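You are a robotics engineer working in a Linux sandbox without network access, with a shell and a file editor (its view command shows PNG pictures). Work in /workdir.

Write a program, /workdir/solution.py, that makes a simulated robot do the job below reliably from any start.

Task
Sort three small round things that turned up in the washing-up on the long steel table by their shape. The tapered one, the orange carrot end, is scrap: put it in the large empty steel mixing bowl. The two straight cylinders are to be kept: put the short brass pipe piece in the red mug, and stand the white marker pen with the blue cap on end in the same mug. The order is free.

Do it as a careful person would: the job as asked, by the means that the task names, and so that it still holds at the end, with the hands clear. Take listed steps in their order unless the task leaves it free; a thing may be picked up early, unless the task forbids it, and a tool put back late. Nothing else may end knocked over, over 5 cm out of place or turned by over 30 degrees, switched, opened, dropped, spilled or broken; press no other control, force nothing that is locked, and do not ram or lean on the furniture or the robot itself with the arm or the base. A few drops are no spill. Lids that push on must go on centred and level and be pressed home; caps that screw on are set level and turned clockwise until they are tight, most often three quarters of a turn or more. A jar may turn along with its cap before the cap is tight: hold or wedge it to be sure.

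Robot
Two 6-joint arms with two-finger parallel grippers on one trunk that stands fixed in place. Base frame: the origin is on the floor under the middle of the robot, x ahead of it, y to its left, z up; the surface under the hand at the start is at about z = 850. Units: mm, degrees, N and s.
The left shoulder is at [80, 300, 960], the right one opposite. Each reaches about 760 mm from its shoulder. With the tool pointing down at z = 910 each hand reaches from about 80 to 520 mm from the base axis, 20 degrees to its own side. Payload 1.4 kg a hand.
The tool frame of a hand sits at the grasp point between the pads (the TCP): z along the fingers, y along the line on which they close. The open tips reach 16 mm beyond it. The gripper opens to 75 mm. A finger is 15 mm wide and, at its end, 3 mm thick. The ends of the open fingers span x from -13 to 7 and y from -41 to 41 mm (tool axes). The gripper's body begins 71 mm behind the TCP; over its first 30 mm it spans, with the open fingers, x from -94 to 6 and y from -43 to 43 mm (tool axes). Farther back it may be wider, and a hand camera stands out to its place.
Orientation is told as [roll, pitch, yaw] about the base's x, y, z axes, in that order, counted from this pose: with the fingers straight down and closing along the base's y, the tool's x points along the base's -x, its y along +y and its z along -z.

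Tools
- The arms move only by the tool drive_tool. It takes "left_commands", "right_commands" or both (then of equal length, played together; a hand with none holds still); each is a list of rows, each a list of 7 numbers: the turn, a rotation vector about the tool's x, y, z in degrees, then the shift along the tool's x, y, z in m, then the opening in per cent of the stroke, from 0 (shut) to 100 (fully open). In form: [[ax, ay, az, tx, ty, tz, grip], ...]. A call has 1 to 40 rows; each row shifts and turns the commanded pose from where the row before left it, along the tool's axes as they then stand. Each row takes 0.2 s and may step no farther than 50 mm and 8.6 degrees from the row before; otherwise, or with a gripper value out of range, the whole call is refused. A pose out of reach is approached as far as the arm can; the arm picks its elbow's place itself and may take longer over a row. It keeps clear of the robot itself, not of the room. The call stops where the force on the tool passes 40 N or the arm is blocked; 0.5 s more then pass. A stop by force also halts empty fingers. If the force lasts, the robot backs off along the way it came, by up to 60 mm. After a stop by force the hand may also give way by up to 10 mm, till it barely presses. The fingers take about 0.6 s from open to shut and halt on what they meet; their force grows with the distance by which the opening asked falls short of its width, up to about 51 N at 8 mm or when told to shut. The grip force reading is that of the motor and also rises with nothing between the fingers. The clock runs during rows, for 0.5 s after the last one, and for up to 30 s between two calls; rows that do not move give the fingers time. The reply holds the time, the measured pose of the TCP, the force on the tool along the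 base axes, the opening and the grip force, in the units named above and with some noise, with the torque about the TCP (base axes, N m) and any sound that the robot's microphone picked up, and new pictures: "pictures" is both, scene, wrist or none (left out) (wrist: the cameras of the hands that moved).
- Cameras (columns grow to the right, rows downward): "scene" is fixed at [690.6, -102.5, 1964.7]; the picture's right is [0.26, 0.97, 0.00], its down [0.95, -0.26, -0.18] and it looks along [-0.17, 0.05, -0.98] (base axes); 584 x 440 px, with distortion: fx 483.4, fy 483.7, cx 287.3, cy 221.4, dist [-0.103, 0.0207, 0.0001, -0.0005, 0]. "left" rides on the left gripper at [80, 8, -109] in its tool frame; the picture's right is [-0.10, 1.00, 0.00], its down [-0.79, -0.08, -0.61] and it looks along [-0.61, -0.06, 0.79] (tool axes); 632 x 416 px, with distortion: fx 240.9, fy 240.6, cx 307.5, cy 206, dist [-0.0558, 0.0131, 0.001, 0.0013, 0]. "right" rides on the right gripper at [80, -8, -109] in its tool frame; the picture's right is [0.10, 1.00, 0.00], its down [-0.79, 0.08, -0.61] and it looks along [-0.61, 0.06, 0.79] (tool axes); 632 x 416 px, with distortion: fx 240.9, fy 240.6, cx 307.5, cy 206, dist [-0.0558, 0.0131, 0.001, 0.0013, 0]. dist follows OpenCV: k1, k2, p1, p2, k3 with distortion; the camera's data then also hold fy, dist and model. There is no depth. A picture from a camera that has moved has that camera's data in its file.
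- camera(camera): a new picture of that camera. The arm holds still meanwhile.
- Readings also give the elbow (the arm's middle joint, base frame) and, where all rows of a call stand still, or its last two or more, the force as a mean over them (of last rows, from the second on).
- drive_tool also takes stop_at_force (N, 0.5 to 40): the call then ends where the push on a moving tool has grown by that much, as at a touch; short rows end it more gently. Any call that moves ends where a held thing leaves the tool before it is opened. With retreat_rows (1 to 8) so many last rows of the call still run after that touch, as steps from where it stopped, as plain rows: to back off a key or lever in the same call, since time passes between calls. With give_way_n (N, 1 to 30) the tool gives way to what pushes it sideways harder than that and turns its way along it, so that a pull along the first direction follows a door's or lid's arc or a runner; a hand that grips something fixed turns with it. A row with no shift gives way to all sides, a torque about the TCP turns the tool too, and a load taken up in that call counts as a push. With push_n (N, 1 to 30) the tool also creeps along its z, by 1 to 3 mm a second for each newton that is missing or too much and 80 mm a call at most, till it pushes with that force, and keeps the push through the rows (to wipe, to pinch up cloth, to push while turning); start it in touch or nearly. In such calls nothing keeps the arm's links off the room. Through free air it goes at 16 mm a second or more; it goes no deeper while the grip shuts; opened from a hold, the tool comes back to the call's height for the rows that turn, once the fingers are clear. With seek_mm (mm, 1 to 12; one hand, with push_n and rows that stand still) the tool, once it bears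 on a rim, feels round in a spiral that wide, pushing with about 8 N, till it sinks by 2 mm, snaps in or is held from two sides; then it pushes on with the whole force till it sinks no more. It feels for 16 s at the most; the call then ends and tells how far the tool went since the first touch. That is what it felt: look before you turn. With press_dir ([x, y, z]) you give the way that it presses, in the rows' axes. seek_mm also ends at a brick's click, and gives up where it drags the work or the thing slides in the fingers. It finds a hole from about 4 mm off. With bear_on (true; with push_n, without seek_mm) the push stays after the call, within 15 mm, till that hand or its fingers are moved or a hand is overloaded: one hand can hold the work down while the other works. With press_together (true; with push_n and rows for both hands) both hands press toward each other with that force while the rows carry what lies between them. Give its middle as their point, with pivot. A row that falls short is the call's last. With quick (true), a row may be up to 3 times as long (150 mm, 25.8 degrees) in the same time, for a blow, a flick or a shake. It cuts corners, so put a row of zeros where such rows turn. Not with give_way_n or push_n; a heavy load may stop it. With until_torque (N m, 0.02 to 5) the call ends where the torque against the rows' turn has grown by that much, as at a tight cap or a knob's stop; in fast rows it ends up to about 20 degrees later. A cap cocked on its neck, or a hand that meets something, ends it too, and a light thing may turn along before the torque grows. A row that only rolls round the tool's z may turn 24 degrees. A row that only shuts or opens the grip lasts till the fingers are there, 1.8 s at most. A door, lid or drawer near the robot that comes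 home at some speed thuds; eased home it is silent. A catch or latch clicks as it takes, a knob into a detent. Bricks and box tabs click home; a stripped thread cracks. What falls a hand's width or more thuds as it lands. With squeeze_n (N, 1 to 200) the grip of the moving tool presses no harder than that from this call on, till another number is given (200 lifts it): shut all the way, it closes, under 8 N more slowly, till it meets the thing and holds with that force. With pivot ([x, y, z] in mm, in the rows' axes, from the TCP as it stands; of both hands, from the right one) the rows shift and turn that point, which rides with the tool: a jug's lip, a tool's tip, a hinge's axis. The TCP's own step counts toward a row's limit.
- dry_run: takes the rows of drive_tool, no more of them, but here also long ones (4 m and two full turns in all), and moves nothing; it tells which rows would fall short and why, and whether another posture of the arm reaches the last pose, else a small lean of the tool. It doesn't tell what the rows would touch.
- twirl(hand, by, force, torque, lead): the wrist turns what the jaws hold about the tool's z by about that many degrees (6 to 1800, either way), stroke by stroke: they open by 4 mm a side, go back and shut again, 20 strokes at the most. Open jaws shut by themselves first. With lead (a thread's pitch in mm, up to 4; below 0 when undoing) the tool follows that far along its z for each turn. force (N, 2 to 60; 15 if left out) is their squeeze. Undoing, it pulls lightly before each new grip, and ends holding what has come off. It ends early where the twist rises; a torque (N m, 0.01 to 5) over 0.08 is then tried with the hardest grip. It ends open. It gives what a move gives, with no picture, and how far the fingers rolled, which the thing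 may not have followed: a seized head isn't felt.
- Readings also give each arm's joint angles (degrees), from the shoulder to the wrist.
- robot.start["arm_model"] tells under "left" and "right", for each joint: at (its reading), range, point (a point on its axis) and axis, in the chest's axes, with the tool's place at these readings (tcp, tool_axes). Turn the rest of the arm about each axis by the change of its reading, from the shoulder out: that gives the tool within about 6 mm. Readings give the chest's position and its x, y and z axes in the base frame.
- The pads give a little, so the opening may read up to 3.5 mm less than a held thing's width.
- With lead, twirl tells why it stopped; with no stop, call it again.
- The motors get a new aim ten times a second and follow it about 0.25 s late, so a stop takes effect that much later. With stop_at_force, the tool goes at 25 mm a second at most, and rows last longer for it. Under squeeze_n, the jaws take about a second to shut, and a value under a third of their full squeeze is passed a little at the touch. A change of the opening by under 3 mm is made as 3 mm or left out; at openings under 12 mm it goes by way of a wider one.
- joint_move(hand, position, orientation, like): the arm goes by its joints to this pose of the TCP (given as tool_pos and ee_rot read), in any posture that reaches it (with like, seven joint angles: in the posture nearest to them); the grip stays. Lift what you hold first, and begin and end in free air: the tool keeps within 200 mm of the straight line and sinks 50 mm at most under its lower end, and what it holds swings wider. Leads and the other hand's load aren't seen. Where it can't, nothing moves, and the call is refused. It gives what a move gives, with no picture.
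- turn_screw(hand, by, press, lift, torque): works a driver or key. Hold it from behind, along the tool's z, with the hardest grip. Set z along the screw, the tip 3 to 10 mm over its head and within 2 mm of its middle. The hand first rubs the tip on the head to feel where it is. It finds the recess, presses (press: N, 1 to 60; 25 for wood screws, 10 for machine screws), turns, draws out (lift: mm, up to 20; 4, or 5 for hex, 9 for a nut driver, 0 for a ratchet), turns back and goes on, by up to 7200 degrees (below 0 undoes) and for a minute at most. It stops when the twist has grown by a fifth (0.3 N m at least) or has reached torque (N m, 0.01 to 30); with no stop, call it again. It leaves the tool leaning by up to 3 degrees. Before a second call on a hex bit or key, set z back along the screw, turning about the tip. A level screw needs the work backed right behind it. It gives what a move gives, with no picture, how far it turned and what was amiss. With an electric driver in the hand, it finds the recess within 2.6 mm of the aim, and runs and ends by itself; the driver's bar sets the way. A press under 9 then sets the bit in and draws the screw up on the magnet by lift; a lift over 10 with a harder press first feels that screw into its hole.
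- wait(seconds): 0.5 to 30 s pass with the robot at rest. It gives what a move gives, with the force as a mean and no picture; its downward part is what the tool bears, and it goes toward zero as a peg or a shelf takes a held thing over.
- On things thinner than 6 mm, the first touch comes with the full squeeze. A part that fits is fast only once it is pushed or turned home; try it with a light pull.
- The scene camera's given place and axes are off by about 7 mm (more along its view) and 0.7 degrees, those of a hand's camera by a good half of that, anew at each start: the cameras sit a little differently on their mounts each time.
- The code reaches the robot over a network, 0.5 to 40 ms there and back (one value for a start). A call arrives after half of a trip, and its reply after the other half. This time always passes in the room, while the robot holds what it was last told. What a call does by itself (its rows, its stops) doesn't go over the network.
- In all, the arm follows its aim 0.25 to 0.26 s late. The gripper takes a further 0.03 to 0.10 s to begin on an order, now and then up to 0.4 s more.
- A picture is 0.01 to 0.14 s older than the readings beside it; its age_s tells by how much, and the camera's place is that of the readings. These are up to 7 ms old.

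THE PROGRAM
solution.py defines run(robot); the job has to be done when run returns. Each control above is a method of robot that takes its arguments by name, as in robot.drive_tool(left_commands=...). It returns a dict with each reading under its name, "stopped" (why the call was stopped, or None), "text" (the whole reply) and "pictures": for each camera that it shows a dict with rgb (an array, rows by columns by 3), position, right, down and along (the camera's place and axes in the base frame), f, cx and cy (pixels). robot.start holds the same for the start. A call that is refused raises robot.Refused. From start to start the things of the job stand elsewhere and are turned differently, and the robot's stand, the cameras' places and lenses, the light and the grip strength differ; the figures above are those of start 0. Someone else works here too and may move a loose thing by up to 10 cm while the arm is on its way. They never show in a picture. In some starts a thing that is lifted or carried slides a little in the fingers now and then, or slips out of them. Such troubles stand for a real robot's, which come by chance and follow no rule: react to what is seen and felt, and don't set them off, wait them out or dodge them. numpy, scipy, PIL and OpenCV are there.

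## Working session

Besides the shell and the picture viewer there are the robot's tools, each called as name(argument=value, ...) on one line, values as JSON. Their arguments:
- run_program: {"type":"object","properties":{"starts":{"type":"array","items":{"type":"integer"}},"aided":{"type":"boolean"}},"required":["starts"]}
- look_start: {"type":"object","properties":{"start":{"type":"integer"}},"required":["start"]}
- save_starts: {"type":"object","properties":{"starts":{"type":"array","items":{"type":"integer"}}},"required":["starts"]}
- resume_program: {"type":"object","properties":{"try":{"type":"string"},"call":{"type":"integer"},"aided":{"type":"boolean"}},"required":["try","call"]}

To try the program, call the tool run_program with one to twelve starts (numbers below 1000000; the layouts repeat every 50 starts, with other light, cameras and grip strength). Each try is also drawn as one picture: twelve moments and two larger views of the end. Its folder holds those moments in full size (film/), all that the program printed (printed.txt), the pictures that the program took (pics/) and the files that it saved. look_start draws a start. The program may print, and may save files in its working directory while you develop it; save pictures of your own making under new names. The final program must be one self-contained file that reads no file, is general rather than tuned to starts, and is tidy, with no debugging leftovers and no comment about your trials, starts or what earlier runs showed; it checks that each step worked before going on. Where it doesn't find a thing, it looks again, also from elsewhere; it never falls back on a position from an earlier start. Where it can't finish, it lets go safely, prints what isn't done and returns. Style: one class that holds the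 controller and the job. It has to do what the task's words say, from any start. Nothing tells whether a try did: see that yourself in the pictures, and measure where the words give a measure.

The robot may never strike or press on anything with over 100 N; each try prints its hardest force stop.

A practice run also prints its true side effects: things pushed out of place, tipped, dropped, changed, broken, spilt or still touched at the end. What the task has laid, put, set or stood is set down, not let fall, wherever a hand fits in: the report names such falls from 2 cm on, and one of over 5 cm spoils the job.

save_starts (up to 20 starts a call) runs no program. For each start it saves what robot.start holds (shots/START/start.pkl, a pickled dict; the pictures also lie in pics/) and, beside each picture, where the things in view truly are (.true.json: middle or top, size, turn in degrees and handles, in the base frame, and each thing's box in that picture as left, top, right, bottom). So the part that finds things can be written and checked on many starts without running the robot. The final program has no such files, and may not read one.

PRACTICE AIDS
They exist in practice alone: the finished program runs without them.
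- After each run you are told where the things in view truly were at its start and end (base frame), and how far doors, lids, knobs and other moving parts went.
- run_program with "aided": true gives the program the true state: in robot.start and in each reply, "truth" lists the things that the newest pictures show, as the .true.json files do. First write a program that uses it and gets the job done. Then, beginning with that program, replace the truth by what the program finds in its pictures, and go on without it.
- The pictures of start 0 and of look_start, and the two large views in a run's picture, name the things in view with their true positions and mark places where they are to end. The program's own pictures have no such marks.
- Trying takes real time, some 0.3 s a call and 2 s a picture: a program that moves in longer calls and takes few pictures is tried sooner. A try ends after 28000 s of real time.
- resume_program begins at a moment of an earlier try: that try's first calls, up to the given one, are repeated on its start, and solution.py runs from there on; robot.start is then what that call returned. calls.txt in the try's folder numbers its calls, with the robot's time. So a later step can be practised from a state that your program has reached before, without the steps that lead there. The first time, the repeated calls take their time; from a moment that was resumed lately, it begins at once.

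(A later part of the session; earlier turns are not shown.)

```bash
cd /workdir/runs && grep -v "^    route" 012_start8/out.txt | cut -c1-330 | tail -90
```

```text
[129] t=274 look left gone=[] pen[-2.9  5. ] (0.7s)
[133] t=279 look left gone=[] pen[-2.9  5.4] (0.9s)
[136] t=282 look left gone=[] pen[-2.7  5.6] (1.0s)
    settle tol=1.5 n=1 bias=[ 0.7 -0.  -0.1] miss=[-0.6  1.1  0.8] rot=[0.1 0.3 0.1]
  -> True
[138] opening left 0 -> 22.3 f=29.8
[143] t=292 look left gone=[] | held c=[39.  -2.9 27.7] ax=[-94.8   1.6 -31.8] sup=0.66 op=22.3 err=[-5.3  2.  -7.5] true=[542. 228. 921.] (2.4s)
[143] APPROACH left mug-> sc=11.3 p=[607.3  67.5 969.3] az=-54 tilt=68 way=[  6.5  -8.9 105. ] q=[-15.  37.  81.  -0. -36.  18.] op=None
[147] t=308 look left gone=[] | held c=[38.7 -2.9 27.8] ax=[-94.8   1.6 -31.7] sup=0.57 op=22.3 err=[ 0.9 -7.3  0.6] true=[ 617.   55. 1030.] (0.3s)
[148] t=308 look scene gone=[] carrot[-3.7  1.8] mug[-3.4  2.6] | held c=[38.7 -2.9 27.8] ax=[-94.8   1.6 -31.7] sup=0.57 op=22.3 err=[ 0.9 -7.4  0.6] true=[ 617.   55. 1030.] (0.4s)
Setback: the left hand is held up
[156] t=323 look left gone=[] mug[-3.4  2.8] | held c=[38.7 -2.9 27.6] ax=[-94.8   1.3 -31.7] sup=0.57 op=22.3 err=[ 4.4 -4.1 -4.8] true=[500.  98. 985.] (0.6s)
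[157] t=323 look scene gone=[] carrot[-3.8  1.8] mug[-3.4  2.7] | held c=[38.7 -2.9 27.6] ax=[-94.8   1.3 -31.7] sup=0.57 op=22.3 err=[ 4.4 -4.1 -4.8] true=[500.  98. 985.] (0.3s)
[157] APPROACH left mug-> sc=12.3 p=[603.2  65.9 969.1] az=-24 tilt=68 way=[  6.5  -8.9 105. ] q=[-23.  31.  93. -11.  -1.   1.] op=None
[160] t=331 look left gone=[] | held c=[38.3 -3.  27.3] ax=[-94.8   1.2 -31.8] sup=0.50 op=22.3 err=[ 6.1 -3.1  1.4] true=[ 612.   52. 1022.] (2.5s)
[161] t=331 look scene gone=[] carrot[-3.8  1.7] mug[-3.4  2.6] | held c=[38.3 -3.  27.3] ax=[-94.8   1.2 -31.8] sup=0.50 op=22.3 err=[ 6.1 -3.1  1.4] true=[ 612.   52. 1022.] (0.3s)
Setback: the left hand is held up
[169] t=346 look left gone=[] | held c=[39.7 -2.9 27.3] ax=[-94.8   1.6 -31.8] sup=0.57 op=22.3 err=[ 4.9 -2.7 -7.8] true=[463. 115. 990.] (0.4s)
[170] t=346 look scene gone=[] carrot[-3.8  1.6] mug[-3.4  2.5] | held c=[39.7 -2.9 27.3] ax=[-94.8   1.6 -31.8] sup=0.57 op=22.3 err=[ 4.9 -2.7 -7.8] true=[463. 115. 990.] (0.4s)
[170] APPROACH left mug-> sc=14.8 p=[602.6  63.6 969.9] az=-42 tilt=68 way=[  8.2  -7.4 105. ] q=[-18.  33.  89.  -7. -22.  10.] op=None
[173] t=355 look left gone=[] | held c=[38.4 -3.  27.7] ax=[-94.8   1.6 -31.8] sup=0.53 op=22.3 err=[ 4.5 -7.3  0.2] true=[ 613.   55. 1025.] (2.5s)
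[174] t=355 look scene gone=[] carrot[-3.8  1.6] mug[-3.4  2.5] | held c=[38.4 -3.  27.7] ax=[-94.8   1.6 -31.8] sup=0.53 op=22.3 err=[ 4.4 -7.4  0.2] true=[ 613.   55. 1025.] (0.4s)
Setback: the left hand is held up
[182] t=371 look left gone=[] mug[-3.4  2.6] | held c=[39.7 -3.  27.4] ax=[-94.8   1.5 -31.8] sup=0.50 op=22.3 err=[ 4.9 -3.6 -7.3] true=[499.  97. 984.] (2.8s)
[183] t=371 look scene gone=[] carrot[-3.8  1.5] mug[-3.4  2.6] | held c=[39.7 -3.  27.4] ax=[-94.8   1.5 -31.8] sup=0.50 op=22.3 err=[ 4.9 -3.6 -7.3] true=[499.  97. 984.] (0.4s)
[183] APPROACH left mug-> sc=19.0 p=[596.6  56.9 969.9] az=-24 tilt=68 way=[ 10.   -4.5 105. ] q=[-24.  30.  93. -11.   0.   0.] op=None
[186] t=383 look left gone=[] | held c=[36.9 -3.1 27. ] ax=[-94.8   1.5 -31.8] sup=0.47 op=22.3 err=[ 8.  -5.1  2. ] true=[ 607.   51. 1030.] (2.5s)
[187] t=383 look scene gone=[] carrot[-3.8  1.5] | held c=[36.9 -3.1 27. ] ax=[-94.8   1.5 -31.8] sup=0.47 op=22.3 err=[ 8.  -5.1  2. ] true=[ 607.   51. 1030.] (0.3s)
Setback: the left hand is held up
[195] t=399 look left gone=[] mug[-3.5  2.7] | held c=[36.9 -3.1 27. ] ax=[-94.8   1.5 -31.8] sup=0.41 op=22.3 err=[ 6.2 -3.6 -7.2] true=[347. 166. 996.] (2.8s)
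[196] t=399 look scene gone=[] carrot[-3.8  1.4] mug[-3.4  2.6] | held c=[36.9 -3.1 27. ] ax=[-94.8   1.5 -31.8] sup=0.41 op=22.3 err=[ 6.2 -3.7 -7.2] true=[347. 166. 996.] (0.5s)
[196] APPROACH left mug-> sc=22.1 p=[600.6  62.8 967.1] az=6 tilt=68 way=[  6.5  -8.9 105. ] q=[-32.  36.  84.  -2.  34. -16.] op=None
[199] t=412 look left gone=[] | held c=[36.6 -3.1 26.8] ax=[-94.8   1.6 -31.8] sup=0.54 op=22.3 err=[12.1  5.2  3.5] true=[ 606.   48. 1021.] (2.5s)
[200] t=412 look scene gone=[] carrot[-3.8  1.4] | held c=[36.6 -3.1 26.8] ax=[-94.8   1.6 -31.8] sup=0.54 op=22.3 err=[12.1  5.2  3.5] true=[ 606.   48. 1021.] (0.2s)
Setback: the left hand is held up
[208] t=431 look left gone=[] mug[-3.5  2.6] | held c=[35.8 -3.  26.6] ax=[-94.8   2.  -31.8] sup=0.42 op=22.3 err=[ 4.1 -8.4 -8.6] true=[403. 255. 994.] (2.7s)
[209] t=431 look scene gone=[] carrot[-3.8  1.3] mug[-3.4  2.5] | held c=[35.8 -3.  26.6] ax=[-94.8   2.  -31.8] sup=0.42 op=22.3 err=[ 4.1 -8.5 -8.6] true=[403. 255. 994.] (0.5s)
[209] APPROACH left mug-> sc=21.5 p=[602.5  56.9 966.8] az=0 tilt=64 way=[  9.5  -5.5 105. ] q=[-31.  36.  80.   4.  27. -14.] op=None
[213] t=445 look left gone=[] | held c=[36.2 -3.2 26.5] ax=[-94.8   1.8 -31.8] sup=0.49 op=22.3 err=[11.8  1.2  1.6] true=[ 608.   47. 1023.] (2.6s)
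[214] t=445 look scene gone=[] carrot[-3.8  1.4] | held c=[36.2 -3.2 26.5] ax=[-94.8   1.8 -31.8] sup=0.49 op=22.3 err=[11.8  1.2  1.6] true=[ 608.   47. 1023.] (0.2s)
Setback: the left hand is held up
[222] t=464 look left gone=[] | held c=[36.2 -3.2 26.5] ax=[-94.8   1.8 -31.8] sup=0.41 op=22.1 err=[ 6.  -9.9 -8.6] true=[466. 193. 997.] (2.5s)
[223] t=464 look scene gone=[] carrot[-3.8  1.3] mug[-3.4  2.5] | held c=[36.2 -3.2 26.5] ax=[-94.8   1.8 -31.8] sup=0.41 op=22.1 err=[ 5.9 -9.9 -8.6] true=[466. 193. 997.] (0.4s)
[223] APPROACH left mug-> sc=24.8 p=[601.3  69.6 965.3] az=-66 tilt=72 way=[  8.9  -6.5 105. ] q=[-11.  40.  79.   1. -51.  24.] op=None
[226] t=475 look left gone=[] | held c=[36.2 -3.2 26.5] ax=[-94.8   1.8 -31.8] sup=0.40 op=22.1 err=[  0.5 -15.4   2.1] true=[ 612.   64. 1025.] (2.4s)
[227] t=475 look scene gone=[] carrot[-3.8  1.3] mug[-3.4  2.5] | held c=[36.2 -3.2 26.5] ax=[-94.8   1.8 -31.8] sup=0.40 op=22.1 err=[  0.5 -15.5   2.1] true=[ 612.   64. 1025.] (0.4s)
    settle tol=2.5 n=3 bias=[0.9 0.4 3.8] miss=[-0.6 -0.3  0.1] rot=[ 0.  -0.  -0.4]
[234] t=485 look left gone=[] mug[-3.2  3.3] | held c=[36.2 -3.2 26.5] ax=[-94.8   1.8 -31.8] sup=0.36 op=22.1 err=[ -0.1 -15.5   2.6] true=[603.  71. 973.] (2.6s)
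  -> True
[240] opening left 38 -> 38.2 f=0.0
[249] t=512 look scene gone=[] carrot[-3.7  1.1] (0.1s)
    mug masses [21.4  0.3] {'pipe': array([ 11.9, -16.4])} true [ 13.1  -6.  -19. ]
[249] t=512 look scene gone=[] carrot[-3.7  1.1] pen[-4.9  2.8] (0.5s)
[249] PLAN (4.2s)
[250] opening left 66 -> 66.2 f=0.1
[250] APPROACH left pen->[502.  325.  -67.5   0. ] sc=78.3 p=[623.3 204.  869.2] az=-57 tilt=42 way=[-16.6  25.9  57.2] q=[ -3.  57.  51.  45. -33.  46.] op=66.0
[254] t=533 look left gone=[] pen[-5.9  2.1] (0.9s)
[257] t=536 look left gone=[] pen[-6.1  1.8] (1.2s)
[260] t=540 look left gone=[] pen[-6.   1.7] (1.4s)
    settle tol=1.5 n=1 bias=[0.4 0.1 0.3] miss=[ 0.2 -0.6 -0.5] rot=[0.3 0.2 0.1]
  -> True
[262] opening left 0 -> 22.3 f=28.0
[267] t=551 look left gone=[] mug[-9.2 12.5] | held c=[-38.4  -2.6  46.9] ax=[ 74.5   1.3 -66.7] sup=0.44 op=22.3 err=[-6.9  1.7  0.2] true=[640. 174. 918.] (2.1s)
[267] APPROACH left None-> sc=16.1 p=[474.  377.6 873.7] az=-60 tilt=40 way=[ 0.  0. 70.] q=[ 20.  31.  92.  48. -39.  76.] op=None
[270] t=560 look left gone=[] | held c=[-38.4  -2.6  46.9] ax=[ 74.4   1.3 -66.8] sup=0.46 op=22.3 err=[-4.1 -0.3 -3.2] true=[508. 325. 936.] (2.0s)
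[274] t=566 look left gone=[] | held c=[-38.4  -2.7  46.9] ax=[ 74.4   1.3 -66.8] sup=0.50 op=22.3 err=[-4.2  0.2 -2.3] true=[507. 325. 894.] (1.9s)
  -> True
[278] opening left 38 -> 38.3 f=0.0
[286] t=591 look scene gone=[] carrot[-4.1  0.7] mug[-3.6  2. ] pen[-3.5  2.7] (0.4s)
    mug masses [22.   0.5] {'pipe': array([ 3.8, -7. ])} true [ 13.1  -6.  -19. ]
[286] t=591 look scene gone=[] carrot[-4.1  0.6] mug[-3.6  2. ] pen[-3.5  2.7] (0.6s)
[286] PLAN (0.9s)
[287] opening left 42 -> 42.3 f=0.0
[287] APPROACH left pen->mug sc=34.1 p=[478.7 369.5 867.8] az=-251 tilt=-24 way=[-5.8 17.  62.5] q=[ 24.  40.  84.  59. -24. -85.] op=42.0
[291] t=609 look left gone=[] pen[-3.3  1.6] (0.7s)
[295] t=613 look left gone=[] pen[-3.1  1.4] (0.7s)
[299] t=617 look left gone=[] pen[-2.9  1.5] (0.8s)
    settle tol=1.5 n=1 bias=[1.1 0.1 1.8] miss=[ 0.  -0.5 -0.5] rot=[ 0.   0.  -0.1]
  -> True
[301] opening left 0 -> 22.7 f=29.4
[306] t=626 look left gone=[] | held c=[40.4  2.  26.7] ax=[-91.3  -0.  -40.8] sup=0.72 op=22.7 err=[-3.5  2.2 -1.6] true=[491. 337. 925.] (0.3s)
[306] APPROACH left mug-> sc=21.5 p=[596.7  41.2 968.5] az=18 tilt=76 way=[  3.4 -10.5 105. ] q=[-38.  42.  79.  -6.  52. -19.] op=None
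[310] t=642 look left gone=[] | held c=[40.5  2.4 26.2] ax=[-91.4  -0.7 -40.6] sup=0.80 op=22.3 err=[-5.   6.2 -0.5] true=[ 619.   33. 1028.] (0.4s)
[311] t=642 look scene gone=[] carrot[-3.9  0.4] mug[-3.6  1.7] | held c=[40.5  2.4 26.2] ax=[-91.4  -0.7 -40.6] sup=0.80 op=22.3 err=[-5.   6.2 -0.5] true=[ 619.   33. 1028.] (0.3s)
[316] t=648 look left gone=[] mug[-3.1  3.2] | held c=[40.4  2.5 26.3] ax=[-91.4  -0.9 -40.7] sup=0.72 op=22.3 err=[-4.2  4.9 -2.3] true=[614.  40. 974.] (0.6s)
  -> True
[321] opening left 38 -> 38.3 f=0.0
[330] t=675 look scene gone=[] carrot[-3.8  0.4] (0.2s)
    mug masses [ 16.1 422.2] {'pipe': array([ 26.4, -14.6]), 'pen': array([0., 0.])} true [ 13.1  -6.  -19. ]
[330] t=675 look scene gone=[] carrot[-3.8  0.4] (0.2s)
```

```bash
cd /workdir/runs && grep -v "^    route" 012_start5/out.txt | cut -c1-330 | grep -n -B6 -A14 Setback
```

```text
60-[131] t=260 look left gone=[] mug[-0.1 -2.3] pen[ 2.4 -1.9] (0.6s)
61-    settle tol=2.5 n=3 bias=[ 1.5 -0.6 -1. ] miss=[-3.1  0.7 -2.9] rot=[ 0.1  0.6 -0. ]
62-[137] t=266 look left gone=[] mug[-0.4 -2.3] pen[ 1.8 -1.9] (0.6s)
63-    settle tol=1.5 n=1 bias=[ 1.1 -0.6 -1.6] miss=[ 0.7 -0.1  1.1] rot=[-0.  -0.1  0.2]
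64-  -> True
65-[139] opening left 0 -> 16.8 f=26.0
66:Setback: a move of the left arm ended early (stopped in row 4 (left hand): the held thing left the tool; the commanded pose is now the measured one)
67-[143] opening left 28 -> 28.1 f=0.1
68-[148] t=292 look scene gone=[] carrot[-2.1 -4. ] mug[-0.4 -2.3] (0.2s)
69-    mug masses [28.7  0. ] {'pipe': array([10. , -7.5])} true [ 10.8  -4.6 -19. ]
70-[148] t=292 look scene gone=[] carrot[-2.  -4.1] mug[-0.4 -2.3] pen[ 2.9 -0.5] (0.5s)
71-[148] PLAN (0.4s)
72-[149] opening left 42 -> 42.1 f=0.0
73-[149] APPROACH left pen->mug sc=21.7 p=[602.9 248.7 869.6] az=-5 tilt=18 way=[-20.    1.8  61.8] q=[-5. 62. 35. 62. -0. -3.] op=42.0
74-[153] t=309 look left gone=[] mug[-0.1 -2.3] pen[ 3.6 -2.1] (0.9s)
75-    settle tol=2.5 n=4 bias=[0.5 0.  4.4] miss=[ 2.3 -0.3 -1.2] rot=[-0.  -0.7 -0. ]
76-[160] t=316 look left gone=[] mug[-0.1 -2.3] pen[ 3.  -1.9] (0.9s)
77-[163] t=320 look left gone=[] mug[ 0.  -2.2] pen[ 2.8 -1.9] (1.0s)
78-    settle tol=1.5 n=0 bias=[0.1 0.  2.2] miss=[ 0.2 -0.6  1.2] rot=[ 0.1 -0.1 -0. ]
79-  -> True
80-[164] opening left 0 -> 16.8 f=30.7
81-[169] t=329 look left gone=[] mug[ 0.2 -2.2] | held c=[44.2  0.9 -4.5] ax=[ 95.1   1.2 -30.9] sup=0.79 op=16.8 err=[ 1.9 -1.1  1.9] true=[537. 255. 922.] (0.5s)
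82-[169] APPROACH left mug-> sc=14.3 p=[644.7  28.4 965.2] az=-66 tilt=88 way=[  8.9  -6.5 105. ] q=[-13.  49.  81. -40. -53.  -1.] op=None
83-[173] t=343 look left gone=[] | held c=[49.3  0.3 -3.6] ax=[ 95.3   0.1 -30.2] sup=0.52 op=16.8 err=[-2.2  3.5 -2.3] true=[ 656.   24. 1029.] (2.3s)
84-[174] t=343 look scene gone=[] carrot[-2. -4.] mug[ 0.1 -2.2] | held c=[49.3  0.3 -3.6] ax=[ 95.3   0.1 -30.2] sup=0.52 op=16.8 err=[-1.2  3.5 -2.3] true=[ 655.   24. 1029.] (0.4s)
85-[180] t=352 look left gone=[] | held c=[49.3  0.3 -3.6] ax=[ 95.3   0.1 -30.2] sup=0.33 op=16.8 err=[-0.1  4.7 -1.7] true=[644.  30. 977.] (2.5s)
86-[181] t=352 look scene gone=[] carrot[-2.1 -4.1] mug[-0.1 -2.2] | held c=[49.3  0.3 -3.6] ax=[ 95.3   0.1 -30.2] sup=0.33 op=16.8 err=[-0.1  4.7 -1.7] true=[644.  30. 977.] (0.4s)
87:Setback: the left hand is held up
88-[194] t=378 look left gone=[] carrot[-1.6 -3.9] mug[-0.5 -2.6] | held c=[52.2  0.4 -2.6] ax=[ 95.5   0.  -29.8] sup=0.79 op=16.8 err=[-5.8  0.7  2.4] true=[ 517.  105. 1007.] (0.7s)
89-[195] t=378 look scene gone=[] carrot[-1.7 -3.9] mug[-0.4 -2.6] | held c=[52.2  0.4 -2.6] ax=[ 95.5   0.  -29.8] sup=0.79 op=16.8 err=[-5.8  0.7  2.4] true=[ 517.  105. 1007.] (0.4s)
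90-[195] APPROACH left mug-> sc=16.2 p=[655.5  54.4 973.4] az=18 tilt=88 way=[ 10.8  -2.3 105. ] q=[-34.  48.  80. -38.  52.  -6.] op=None
91-[199] t=391 look left gone=[] | held c=[51.6  0.4 -2.8] ax=[ 95.4   0.1 -29.9] sup=0.80 op=16.8 err=[-9.4 -5.7 -1.1] true=[ 672.   56. 1028.] (0.3s)
92-[200] t=391 look scene gone=[] carrot[-1.8 -3.9] mug[-0.5 -2.4] | held c=[51.6  0.4 -2.8] ax=[ 95.4   0.1 -29.9] sup=0.80 op=16.8 err=[-9.4 -5.7 -1.1] true=[ 672.   56. 1028.] (0.4s)
93-[205] t=397 look left gone=[] | held c=[50.   0.5  2.9] ax=[99.9  0.2 -4.9] sup=0.84 op=16.8 err=[-3.9 -3.8  3.3] true=[661.  60. 970.] (2.6s)
94-[206] t=397 look scene gone=[] carrot[-1.9 -4. ] mug[-0.4 -2.4] | held c=[50.   0.5  2.9] ax=[99.9  0.2 -4.9] sup=0.84 op=16.8 err=[-3.9 -3.8  2.3] true=[661.  60. 971.] (0.5s)
95-  -> False
96-[206] APPROACH left mug-> sc=18.9 p=[637.1  52.  973. ] az=-36 tilt=88 way=[  8.9  -6.5 105. ] q=[-19.  36. 102. -49. -17.  -2.] op=None
97-[212] t=413 look left gone=[] | held c=[49.3  0.5  3. ] ax=[99.9  0.8 -4.9] sup=0.63 op=16.8 err=[0.4 0.  3.6] true=[ 646.   44. 1024.] (0.4s)
98-[213] t=413 look scene gone=[] carrot[-2. -4.] mug[-0.3 -2.2] | held c=[49.3  0.5  3. ] ax=[99.9  0.8 -4.9] sup=0.63 op=16.8 err=[0.4 0.  3.6] true=[ 646.   44. 1024.] (0.4s)
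99-[218] t=419 look left gone=[] | held c=[49.4  0.5  3. ] ax=[99.9  0.6 -4.9] sup=0.69 op=16.8 err=[0.7 0.3 2.5] true=[637.  52. 973.] (0.3s)
100-[219] t=419 look scene gone=[] carrot[-2.1 -4.2] mug[-0.7 -2.7] | held c=[49.4  0.5  3. ] ax=[99.9  0.6 -4.9] sup=0.69 op=16.8 err=[0.7 0.3 2.5] true=[637.  52. 973.] (0.5s)
101-  -> True
```

```bash
cd /workdir/dev && cat tp.py; python3 tp.py 012_start8 | cut -c1-250 | sed -n 1,60p
```

```text
# pen set-down trace: believed foot rel. to mug per call
exec(open('rep.py').read().split("if __name__")[0])
for run in sys.argv[1:]:
    L=pickle.load(open(f'../runs/{run}/log.pkl','rb')); n=-1; S=None; print(run); last=None
    for name,k,r in L:
        if name=='look':
            rb=Rb(); rb.start=L[0][2]; S=Sorter(rb); S.__dict__.update(pickle.loads(k['pre'])); S.reading=reading; continue
        n+=1
        if 'left_tool_pos' in r: reading=r
        if not S or not S.held or S.held['name']!='pen' or 'mug' not in S.pitch: continue
        S.reading=reading; h=S.held['hand']; c,ax=S.held_pose(); ax=ax*np.sign(ax[2]); m=S.pose('mug')[0]; foot=c-66.5*ax-[m[0],m[1],857]
        if np.hypot(*foot[:2])>50 or ax[2]<.8 or foot[2]>70 and name!='camera': continue
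        T={t['name']:t for t in r.get('truth') or []}; s=''
        if 'mug' in T and 'marker pen' in T:
            tm=np.array(T['mug']['centre'])-17*heading(float(T['mug']['yaw'])); s=f"centre err rel mug {(c-m)-(np.array(T['marker pen']['centre'])-tm)} footz {T['marker pen']['foot_top_z'][0]-857}"
        print(' ',n,name[:3],'foot',foot,'lean',100*ax[:2],'pipe',S.in_mug.get('pipe'),'op',S.opening(h),s)
012_start8
  147 cam foot [-14.   25.5 107.1] lean [ 10.  -14.1] pipe [ 4.7 -6.3] op 22.3 centre err rel mug [ 0.1  0.2 -0.4] footz 105.0
  148 cam foot [ -6.5   8.6 107.2] lean [ 4.6 -4. ] pipe [ 4.7 -6.3] op 22.3 centre err rel mug [  4.  -10.    0.6] footz 105.0
  160 cam foot [-7.4  7.9 99.7] lean [ 6.7 -1.5] pipe [ 4.7 -6.3] op 22.3 centre err rel mug [ 9.6 -6.   1.1] footz 97.0
  161 cam foot [-7.3  7.9 99.7] lean [ 6.7 -1.5] pipe [ 4.7 -6.3] op 22.3 centre err rel mug [ 9.6 -6.   1.1] footz 97.0
  173 cam foot [ -8.4   9.1 100.8] lean [ 6.4 -3.7] pipe [ 4.7 -6.3] op 22.3 centre err rel mug [ 7.3 -9.3 -0.9] footz 100.0
  174 cam foot [ -8.4   9.2 100.8] lean [ 6.4 -3.7] pipe [ 4.7 -6.3] op 22.3 centre err rel mug [ 7.3 -9.2 -0.9] footz 100.0
  186 cam foot [-10.7   5.2 106. ] lean [ 6.3 -1. ] pipe [ 4.7 -6.3] op 22.3 centre err rel mug [10.9 -7.4 -0.6] footz 105.0
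  187 cam foot [-10.7   5.2 106. ] lean [ 6.3 -1. ] pipe [ 4.7 -6.3] op 22.3 centre err rel mug [11.  -7.4 -0.6] footz 105.0
  199 cam foot [ -7.1  10.2 101. ] lean [6.7 1.6] pipe [ 4.7 -6.3] op 22.3 centre err rel mug [15.8  2.4  3.4] footz 96.0
  200 cam foot [ -7.2  10.3 101.1] lean [6.7 1.6] pipe [ 4.7 -6.3] op 22.3 centre err rel mug [15.8  2.4  3.4] footz 97.0
  213 cam foot [ -9.6   5.6 102.4] lean [13.3  1.5] pipe [ 4.7 -6.3] op 22.3 centre err rel mug [15.7 -1.4  2.3] footz 98.0
  214 cam foot [ -9.7   5.6 102.4] lean [13.3  1.5] pipe [ 4.7 -6.3] op 22.3 centre err rel mug [15.7 -1.3  2.3] footz 99.0
  226 cam foot [ -9.3   6.1 103.6] lean [1.1 1.3] pipe [ 4.7 -6.3] op 22.1 centre err rel mug [  3.9 -18.    2.1] footz 100.0
  227 cam foot [ -9.3   6.2 103.6] lean [1.1 1.3] pipe [ 4.7 -6.3] op 22.1 centre err rel mug [  3.9 -17.9   2.1] footz 100.0
  229 dri foot [-15.3  10.9  68.1] lean [0.9 1.6] pipe [ 4.7 -6.3] op 22.1 centre err rel mug [  3.7 -17.    2.6] footz 65.0
  230 dri foot [-16.3  13.8  53.6] lean [0.9 1.3] pipe [ 4.7 -6.3] op 22.1 centre err rel mug [  3.8 -17.3   2. ] footz 50.0
  231 dri foot [-19.8  13.5  47.6] lean [2.1 1.2] pipe [ 4.7 -6.3] op 22.1 centre err rel mug [  4.1 -18.7   1.1] footz 45.0
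  232 dri foot [-15.   12.8  55.5] lean [0.2 1.5] pipe [ 4.7 -6.3] op 22.1 centre err rel mug [  3.6 -19.1   2. ] footz 52.0
  233 dri foot [-18.4  12.6  51.3] lean [1.1 1.5] pipe [ 4.7 -6.3] op 22.1 centre err rel mug [  3.9 -19.3   1.8] footz 49.0
  234 cam foot [-18.4  12.6  51.3] lean [1.1 1.5] pipe [ 4.7 -6.3] op 22.1 centre err rel mug [  3.9 -19.3   1.8] footz 49.0
  235 dri foot [-17.1  12.6  36.8] lean [0.7 1.4] pipe [ 4.7 -6.3] op 22.1 centre err rel mug [  5.8 -21.5   1.3] footz 34.0
  236 dri foot [-16.6  12.5  20.1] lean [0.3 1.8] pipe [ 4.7 -6.3] op 22.1 centre err rel mug [  8.8 -26.3   0.6] footz 18.0
  237 dri foot [-13.8  12.    4.1] lean [-0.1  1.8] pipe [ 4.7 -6.3] op 22.1 centre err rel mug [ 12.  -31.8   0.6] footz 2.0
  238 dri foot [-13.8  12.1   3.8] lean [-0.1  1.8] pipe [ 4.7 -6.3] op 22.1 centre err rel mug [ 12.1 -31.7   0.3] footz 2.0
  239 dri foot [-13.   12.5   5. ] lean [-0.3  1.9] pipe [ 4.7 -6.3] op 22.1 centre err rel mug [ 12.7 -31.2   1.4] footz 2.0
  240 dri foot [-12.9  12.8   5. ] lean [-0.4  1.9] pipe [ 4.7 -6.3] op 38.2 centre err rel mug [ 19.8 -94.9  62.5] footz -13.0
  241 dri foot [-16.   26.6  14.3] lean [-1.6  2. ] pipe [ 4.7 -6.3] op 38.2 centre err rel mug [-26.2 -91.1  77.8] footz -12.0
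  242 dri foot [-25.1  40.1  21.5] lean [-0.9  1.8] pipe [ 4.7 -6.3] op 38.2 centre err rel mug [-34.8 -77.7  85. ] footz -12.0
  310 cam foot [ -3.3  10.3 104. ] lean [-16.8  -5.7] pipe [ 3.8 -7. ] op 22.3 centre err rel mug [-0.6  2.6 -1.6] footz 103.0
  311 cam foot [ -3.7  12.1 104.9] lean [-16.9  -5.7] pipe [ 3.8 -7. ] op 22.3 centre err rel mug [-1.   4.3 -0.7] footz 103.0
  315 dri foot [-8.1 22.  51.1] lean [-15.6  -6.7] pipe [ 3.8 -7. ] op 22.3 centre err rel mug [ 0.4  6.6 -0.3] footz 48.0
  316 cam foot [-8.1 22.  51.1] lean [-15.6  -6.7] pipe [ 3.8 -7. ] op 22.3 centre err rel mug [ 0.4  6.6 -0.3] footz 48.0
  317 dri foot [-7.5 23.3 38. ] lean [-16.3  -6.2] pipe [ 3.8 -7. ] op 22.3 centre err rel mug [-0.4  6.2 -0.5] footz 36.0
  318 dri foot [-5.5 24.2 20.2] lean [-15.8  -6. ] pipe [ 3.8 -7. ] op 22.3 centre err rel mug [-0.1  6.2 -1.2] footz 19.0
  319 dri foot [-4.6 24.4  4.6] lean [-16.2  -6.4] pipe [ 3.8 -7. ] op 22.3 centre err rel mug [-0.5  5.2 -0.9] footz 3.0
  320 dri foot [-4.8 23.7  5.1] lean [-16.3  -6.3] pipe [ 3.8 -7. ] op 22.3 centre err rel mug [-0.7  4.6 -0.4] footz 3.0
  321 dri foot [-4.5 24.1  5.1] lean [-16.2  -6.3] pipe [ 3.8 -7. ] op 38.3 centre err rel mug [1.6 9.9 3.6] footz -2.0
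  322 dri foot [-17.5  18.2  14. ] lean [-16.9  -6. ] pipe [ 3.8 -7. ] op 38.3 centre err rel mug [-11.8   6.2  13.4] footz -2.0
  323 dri foot [-31.5  14.2  19.9] lean [-17.  -6.] pipe [ 3.8 -7. ] op 38.3 centre err rel mug [-24.    5.2  19.3] footz -2.0
```

View /workdir/runs/012_start8/film.png

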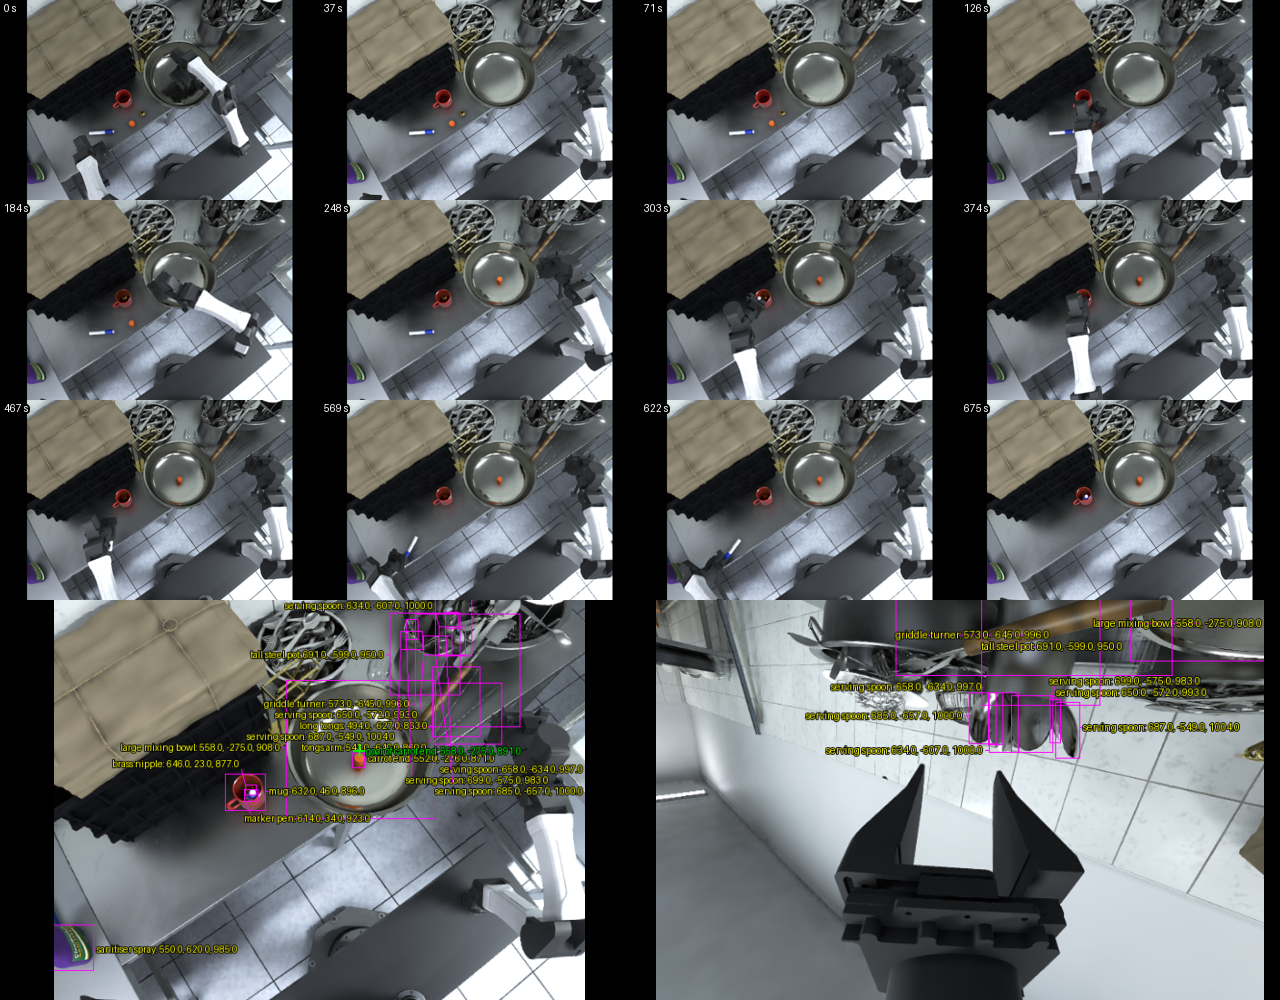

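```bash
cd /workdir/dev && cat th.py; cat th2.py; cat rep.py; grep -n "APPROACH\|opening" ../runs/012_start8/out.txt | cut -c1-200 | sed -n 1,30p
```

```text
# replay held looks with the hold of the grasp as reference
exec(open('rep.py').read().split("if __name__")[0])
which=sys.argv[1]
for run in sys.argv[2:]:
    start,E=looks(run); ref=None; off=0
    for i in E:
        S,view=restore(start,E[i]); eye=E[i][0]['eye']
        if not S.held: ref=None; continue
        if S.held['name']!=which or eye=='scene': continue
        if ref is None: ref=S.held.get('grasp',(S.held['centre'],S.held['axis'])); print(run,'ref',ref[0],100*ref[1],S.opening(eye))
        S.held['grasp']=ref; S.measure_hold(view); m=S.mount[eye]; o=''
        T=E[i][3]; key={'pen':'marker pen','pipe':'brass nipple','carrot':'carrot end'}[which]
        if 'mug' in T: off=S.pose('mug')[0]-T['mug']['centre']+17*heading(float(T['mug']['yaw']))
        if key in T: o=f"err {S.held_pose()[0]-T[key]['centre']-off}"
        print('  ',i,'d',S.held['centre']-ref[0],100*(S.held['axis']-ref[1]),'sup %.2f'%S.held['support'],'SLIP' if S.held['grasp'] is not ref else '',o)
exec(open('rep.py').read().split("if __name__")[0])
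ims=[]
for a in sys.argv[1:]:
    if '_' in a: start,E=looks(a); continue
    i,j=map(int,a.split(':')); S0,_=restore(start,E[j]); S,view=restore(start,E[i]); eye=E[i][0]['eye']
    S.held['grasp']=S0.held.get('grasp',(S0.held['centre'],S0.held['axis'])); old=S.fit
    def fit(*p,**k):
        r=old(*p,**k); print(i,p[3],k['shift'],'->',r[0],r[2]); return r
    S.fit=fit; S.measure_hold(view); im=overlay(S,eye,view,2,(230,60,170,240)); cv2.putText(im,a,(5,20),0,.7,(0,255,255),2); ims.append(im)
mont(ims,4)
import pickle,sys,numpy as np
exec(open('main.py').read())
np.set_printoptions(precision=1,suppress=True,linewidth=200)
class Rb: pass
def looks(run):
    L=pickle.load(open(f'../runs/{run}/log.pkl','rb')); n=-1; out={}; scene=None
    for name,k,r in L:
        if name=='look': out[n]=(k,pic.get(k['eye']),reading,truth,scene); continue
        n+=1
        if 'left_tool_pos' in r: reading=r
        if r.get('pictures'):
            pic=r['pictures']; truth={t['name']:t for t in r.get('truth') or []}; scene=pic.get('scene',scene)
    return L[0][2],out
def restore(start,e):
    k,pic,reading,truth,scene=e
    rb=Rb(); rb.start=start; S=Sorter(rb); fresh=dict(S.__dict__); S.__dict__.update(pickle.loads(k['pre'])); S.reading=reading; S.scene=make_view(scene)
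    return S,make_view(pic)
def overlay(S,eye,view,sc=3,box=None,extra={}):
    im=cv2.resize(view['rgb'].clip(0,255).astype(np.uint8)[...,::-1],None,fx=sc,fy=sc,interpolation=cv2.INTER_CUBIC); cam=S.camera(eye,view)
    poses={n:S.pose(n) for n in S.pitch}
    poses.update(extra)
    if S.held and S.held['hand']==eye:
        m=S.mount[eye]; n=S.held['name']
        for col,pts,o in S.unhidden(eye,view,m,n,outline(m,n,S.held['centre'],S.held['axis'])):
            for u in project(m,pts): cv2.circle(im,tuple(((u+.5)*sc).astype(int)),1,(0,0,255),-1)
    for n,p in poses.items():
        for col,pts,o in S.unhidden(eye,view,cam,n,outline(cam,n,*p)):
            for u in project(cam,pts): cv2.circle(im,tuple(((u+.5)*sc).astype(int)),1,(0,255,0),-1)
    if box is not None: x,y,w,h=[int(v*sc) for v in box]; im=im[max(y,0):max(y,0)+h,max(x,0):max(x,0)+w]
    return im
def mont(ims,cols):
    H=max(i.shape[0] for i in ims); W=max(i.shape[1] for i in ims); out=np.zeros((H*(-(-len(ims)//cols)),W*cols,3),np.uint8)
    for i,m in enumerate(ims): out[i//cols*H:i//cols*H+m.shape[0],i%cols*W:i%cols*W+m.shape[1]]=m
    cv2.imwrite('m1.png',out)
if __name__=='__main__':
    ims=[]; cache_={}
    for a in sys.argv[1:]:
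        if '_' in a: run=a; start,E=looks(run); continue
        S,view=restore(start,E[int(a)]); k=E[int(a)][0]; r=S.look(k['eye'],k['wanted'],view); print(a,r,S.held and {x:S.held.get(x) for x in('centre','axis','support')})
        if k['eye']=='scene':
            u=project(S.camera('scene',view),S.pose('mug')[0] if 'mug' in S.pitch else np.array([S.front+100,50,850.])); im=overlay(S,'scene',view,4,(u[0]-70,u[1]-60,140,120))
        else: im=overlay(S,k['eye'],view,1.2,(140,60,330,350))
        cv2.putText(im,a,(5,20),0,.7,(0,255,255),2); ims.append(im)
    mont(ims,3)
9:[21] opening right 35 -> 34.9 f=0.0
10:[23] opening right 75 -> 75.1 f=0.1
15:[31] opening left 35 -> 34.9 f=0.1
16:[33] opening left 75 -> 75.1 f=0.0
25:[42] opening left 52 -> 52.0 f=0.1
26:[42] APPROACH left pipe->mug sc=7.5 p=[505.6   9.8 892.3] az=-78 tilt=48 way=[-7.2 34.1 54.9] q=[-25.  40.  80.  27. -37.  42.] op=52.0
33:[55] opening left 0 -> 21.8 f=50.0
35:[60] APPROACH left mug-> sc=-8.5 p=[629.9  37.7 929.7] az=-24 tilt=48 way=[-14.6   6.5  68.2] q=[-25.  53.  50.  29.   0.  -0.] op=None
41:[71] opening left 29 -> 28.8 f=0.2
47:[80] opening right 55 -> 55.1 f=0.0
48:[80] APPROACH right carrot->bowl sc=32.7 p=[491.4  81.4 872.6] az=24 tilt=30 way=[-20.4  -9.1  61. ] q=[43. 55. 49. 44. -7. 19.] op=55.0
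55:[92] opening right 0 -> 31.7 f=12.5
57:[97] APPROACH right bowl-> sc=14.3 p=[ 551.8 -271.3  873.7] az=0 tilt=18 way=[-19.6   0.  123.5] q=[ 2. 44. 67. 49.  2.  4.] op=None
62:[113] opening right 48 -> 47.7 f=0.1
68:[125] opening left 42 -> 41.8 f=0.0
69:[125] APPROACH left pen->mug sc=18.5 p=[523.1 198.3 868.6] az=-120 tilt=-12 way=[-4.5 -7.9 64.4] q=[-22.  47.  66.  66.  12.  98.] op=42.0
76:[138] opening left 0 -> 22.3 f=29.8
78:[143] APPROACH left mug-> sc=11.3 p=[607.3  67.5 969.3] az=-54 tilt=68 way=[  6.5  -8.9 105. ] q=[-15.  37.  81.  -0. -36.  18.] op=None
86:[157] APPROACH left mug-> sc=12.3 p=[603.2  65.9 969.1] az=-24 tilt=68 way=[  6.5  -8.9 105. ] q=[-23.  31.  93. -11.  -1.   1.] op=None
94:[170] APPROACH left mug-> sc=14.8 p=[602.6  63.6 969.9] az=-42 tilt=68 way=[  8.2  -7.4 105. ] q=[-18.  33.  89.  -7. -22.  10.] op=None
102:[183] APPROACH left mug-> sc=19.0 p=[596.6  56.9 969.9] az=-24 tilt=68 way=[ 10.   -4.5 105. ] q=[-24.  30.  93. -11.   0.   0.] op=None
110:[196] APPROACH left mug-> sc=22.1 p=[600.6  62.8 967.1] az=6 tilt=68 way=[  6.5  -8.9 105. ] q=[-32.  36.  84.  -2.  34. -16.] op=None
118:[209] APPROACH left mug-> sc=21.5 p=[602.5  56.9 966.8] az=0 tilt=64 way=[  9.5  -5.5 105. ] q=[-31.  36.  80.   4.  27. -14.] op=None
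126:[223] APPROACH left mug-> sc=24.8 p=[601.3  69.6 965.3] az=-66 tilt=72 way=[  8.9  -6.5 105. ] q=[-11.  40.  79.   1. -51.  24.] op=None
133:[240] opening left 38 -> 38.2 f=0.0
139:[250] opening left 66 -> 66.2 f=0.1
140:[250] APPROACH left pen->[502.  325.  -67.5   0. ] sc=78.3 p=[623.3 204.  869.2] az=-57 tilt=42 way=[-16.6  25.9  57.2] q=[ -3.  57.  51.  45. -33.  46.] op=66.0
147:[262] opening left 0 -> 22.3 f=28.0
149:[267] APPROACH left None-> sc=16.1 p=[474.  377.6 873.7] az=-60 tilt=40 way=[ 0.  0. 70.] q=[ 20.  31.  92.  48. -39.  76.] op=None
154:[278] opening left 38 -> 38.3 f=0.0
```

```bash
cd /workdir/dev && python3 th2.py 012_start8 143:143 147:143 160:143 186:143 199:143 226:143 234:143 306:306 2>&1 | cut -c1-200
```

```text
143 [0. 0. 0. 0. 0.] [-2.8  4.2] -> [ 2.7 -1.5 -0.   0.  -0. ] {'pen': np.float64(0.4201531883272012)}
143 [-5.  0.  0.  0.  0.] [-2.8  4.2] -> [-1.6 -1.4  0.2 -0.  -0. ] {'pen': np.float64(0.4390157919747261)}
143 [5. 0. 0. 0. 0.] [-4.2 -2.8] -> [ 3.  -1.6 -0.3 -0.  -0.1] {'pen': np.float64(0.42615953206663265)}
143 [ 0.  0. -5. -8.  0.] [-6.  3.] -> [ 2.1 -2.3 -5.6 -6.5  0.9] {'pen': np.float64(0.6583868338592945)}
147 [0. 0. 0. 0. 0.] [-2.8  0. ] -> [-0.8 -1.4 -0.1  0.  -0. ] {'pen': np.float64(0.5957110876840364)}
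147 [-5.  0.  0.  0.  0.] [-2.8  0. ] -> [-5.  -1.3  0.   0.   0. ] {'pen': np.float64(0.5219936300306528)}
147 [5. 0. 0. 0. 0.] [-2.8 -2.8] -> [ 3.  -1.4  0.   0.  -0. ] {'pen': np.float64(0.5903590910477026)}
160 [0. 0. 0. 0. 0.] [-2.8  1.4] -> [ 0.8 -1.5  0.7  0.1 -0.3] {'pen': np.float64(0.6451039557042906)}
160 [-5.  0.  0.  0.  0.] [-2.8  0. ] -> [-5.  -1.5  0.7  0.1 -0.3] {'pen': np.float64(0.606527938454055)}
160 [5. 0. 0. 0. 0.] [-2.8 -1.4] -> [ 3.1 -1.5  0.7  0.1 -0.3] {'pen': np.float64(0.6845274632841392)}
186 [0. 0. 0. 0. 0.] [-2.8  0. ] -> [-1.2 -1.4  1.4  0.3 -0.2] {'pen': np.float64(0.6539494044176777)}
186 [-5.  0.  0.  0.  0.] [-2.8  0. ] -> [-5.  -1.4  1.5  0.3 -0.2] {'pen': np.float64(0.58545740407723)}
186 [5. 0. 0. 0. 0.] [-2.8  0. ] -> [ 4.  -1.4  1.6  0.3 -0.2] {'pen': np.float64(0.670365515567497)}
199 [0. 0. 0. 0. 0.] [-2.8  0. ] -> [ 1.  -1.3  1.8  0.3 -0.2] {'pen': np.float64(0.6378052409995091)}
199 [-5.  0.  0.  0.  0.] [-2.8  0. ] -> [-5.4 -1.4  1.5  0.3 -0.2] {'pen': np.float64(0.5796773175481645)}
199 [5. 0. 0. 0. 0.] [-2.8  0. ] -> [ 4.3 -1.3  1.7  0.3 -0.2] {'pen': np.float64(0.6707284685032274)}
226 [0. 0. 0. 0. 0.] [-2.8  7. ] -> [ 1.1 -1.3  0.2  0.1  0.8] {'pen': np.float64(0.380609048173781)}
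226 [-5.  0.  0.  0.  0.] [-2.8  5.6] -> [-1.  -1.3  0.7  0.   0.8] {'pen': np.float64(0.4176978172512424)}
226 [5. 0. 0. 0. 0.] [-2.8  4.2] -> [ 6.9 -1.4  0.2  0.   0.7] {'pen': np.float64(0.36595076901398244)}
226 [5. 0. 0. 8. 0.] [-1.5  4.5] -> [ 6.5 -1.2  0.2  7.8 -0.3] {'pen': np.float64(0.3647280138394699)}
234 [0. 0. 0. 0. 0.] [-4.2  0. ] -> [-0.2 -1.5  0.2  0.   0.7] {'pen': np.float64(0.41697210566550885)}
234 [-5.  0.  0.  0.  0.] [-4.2  0. ] -> [-4.8 -1.4  0.2  0.   0.7] {'pen': np.float64(0.37216740143173266)}
234 [5. 0. 0. 0. 0.] [-4.2  1.4] -> [ 7.  -1.5  0.3  0.   0.6] {'pen': np.float64(0.38385859746763623)}
234 [5. 0. 0. 8. 0.] [-1.5  1.5] -> [ 6.  -1.3  0.4  7.2 -0.2] {'pen': np.float64(0.34626440429296274)}
306 [0. 0. 0. 0. 0.] [4.2 2.8] -> [ 0.8  1.9 -0.1 -0.  -0. ] {'pen': np.float64(0.7210209960539088)}
306 [-5.  0.  0.  0.  0.] [ 2.8 -1.4] -> [-5.3  1.9 -0.3 -0.  -0. ] {'pen': np.float64(0.5083289834998455)}
306 [5. 0. 0. 0. 0.] [ 2.8 -5.6] -> [ 0.9  1.9 -0.1 -0.  -0. ] {'pen': np.float64(0.719692302313198)}
```

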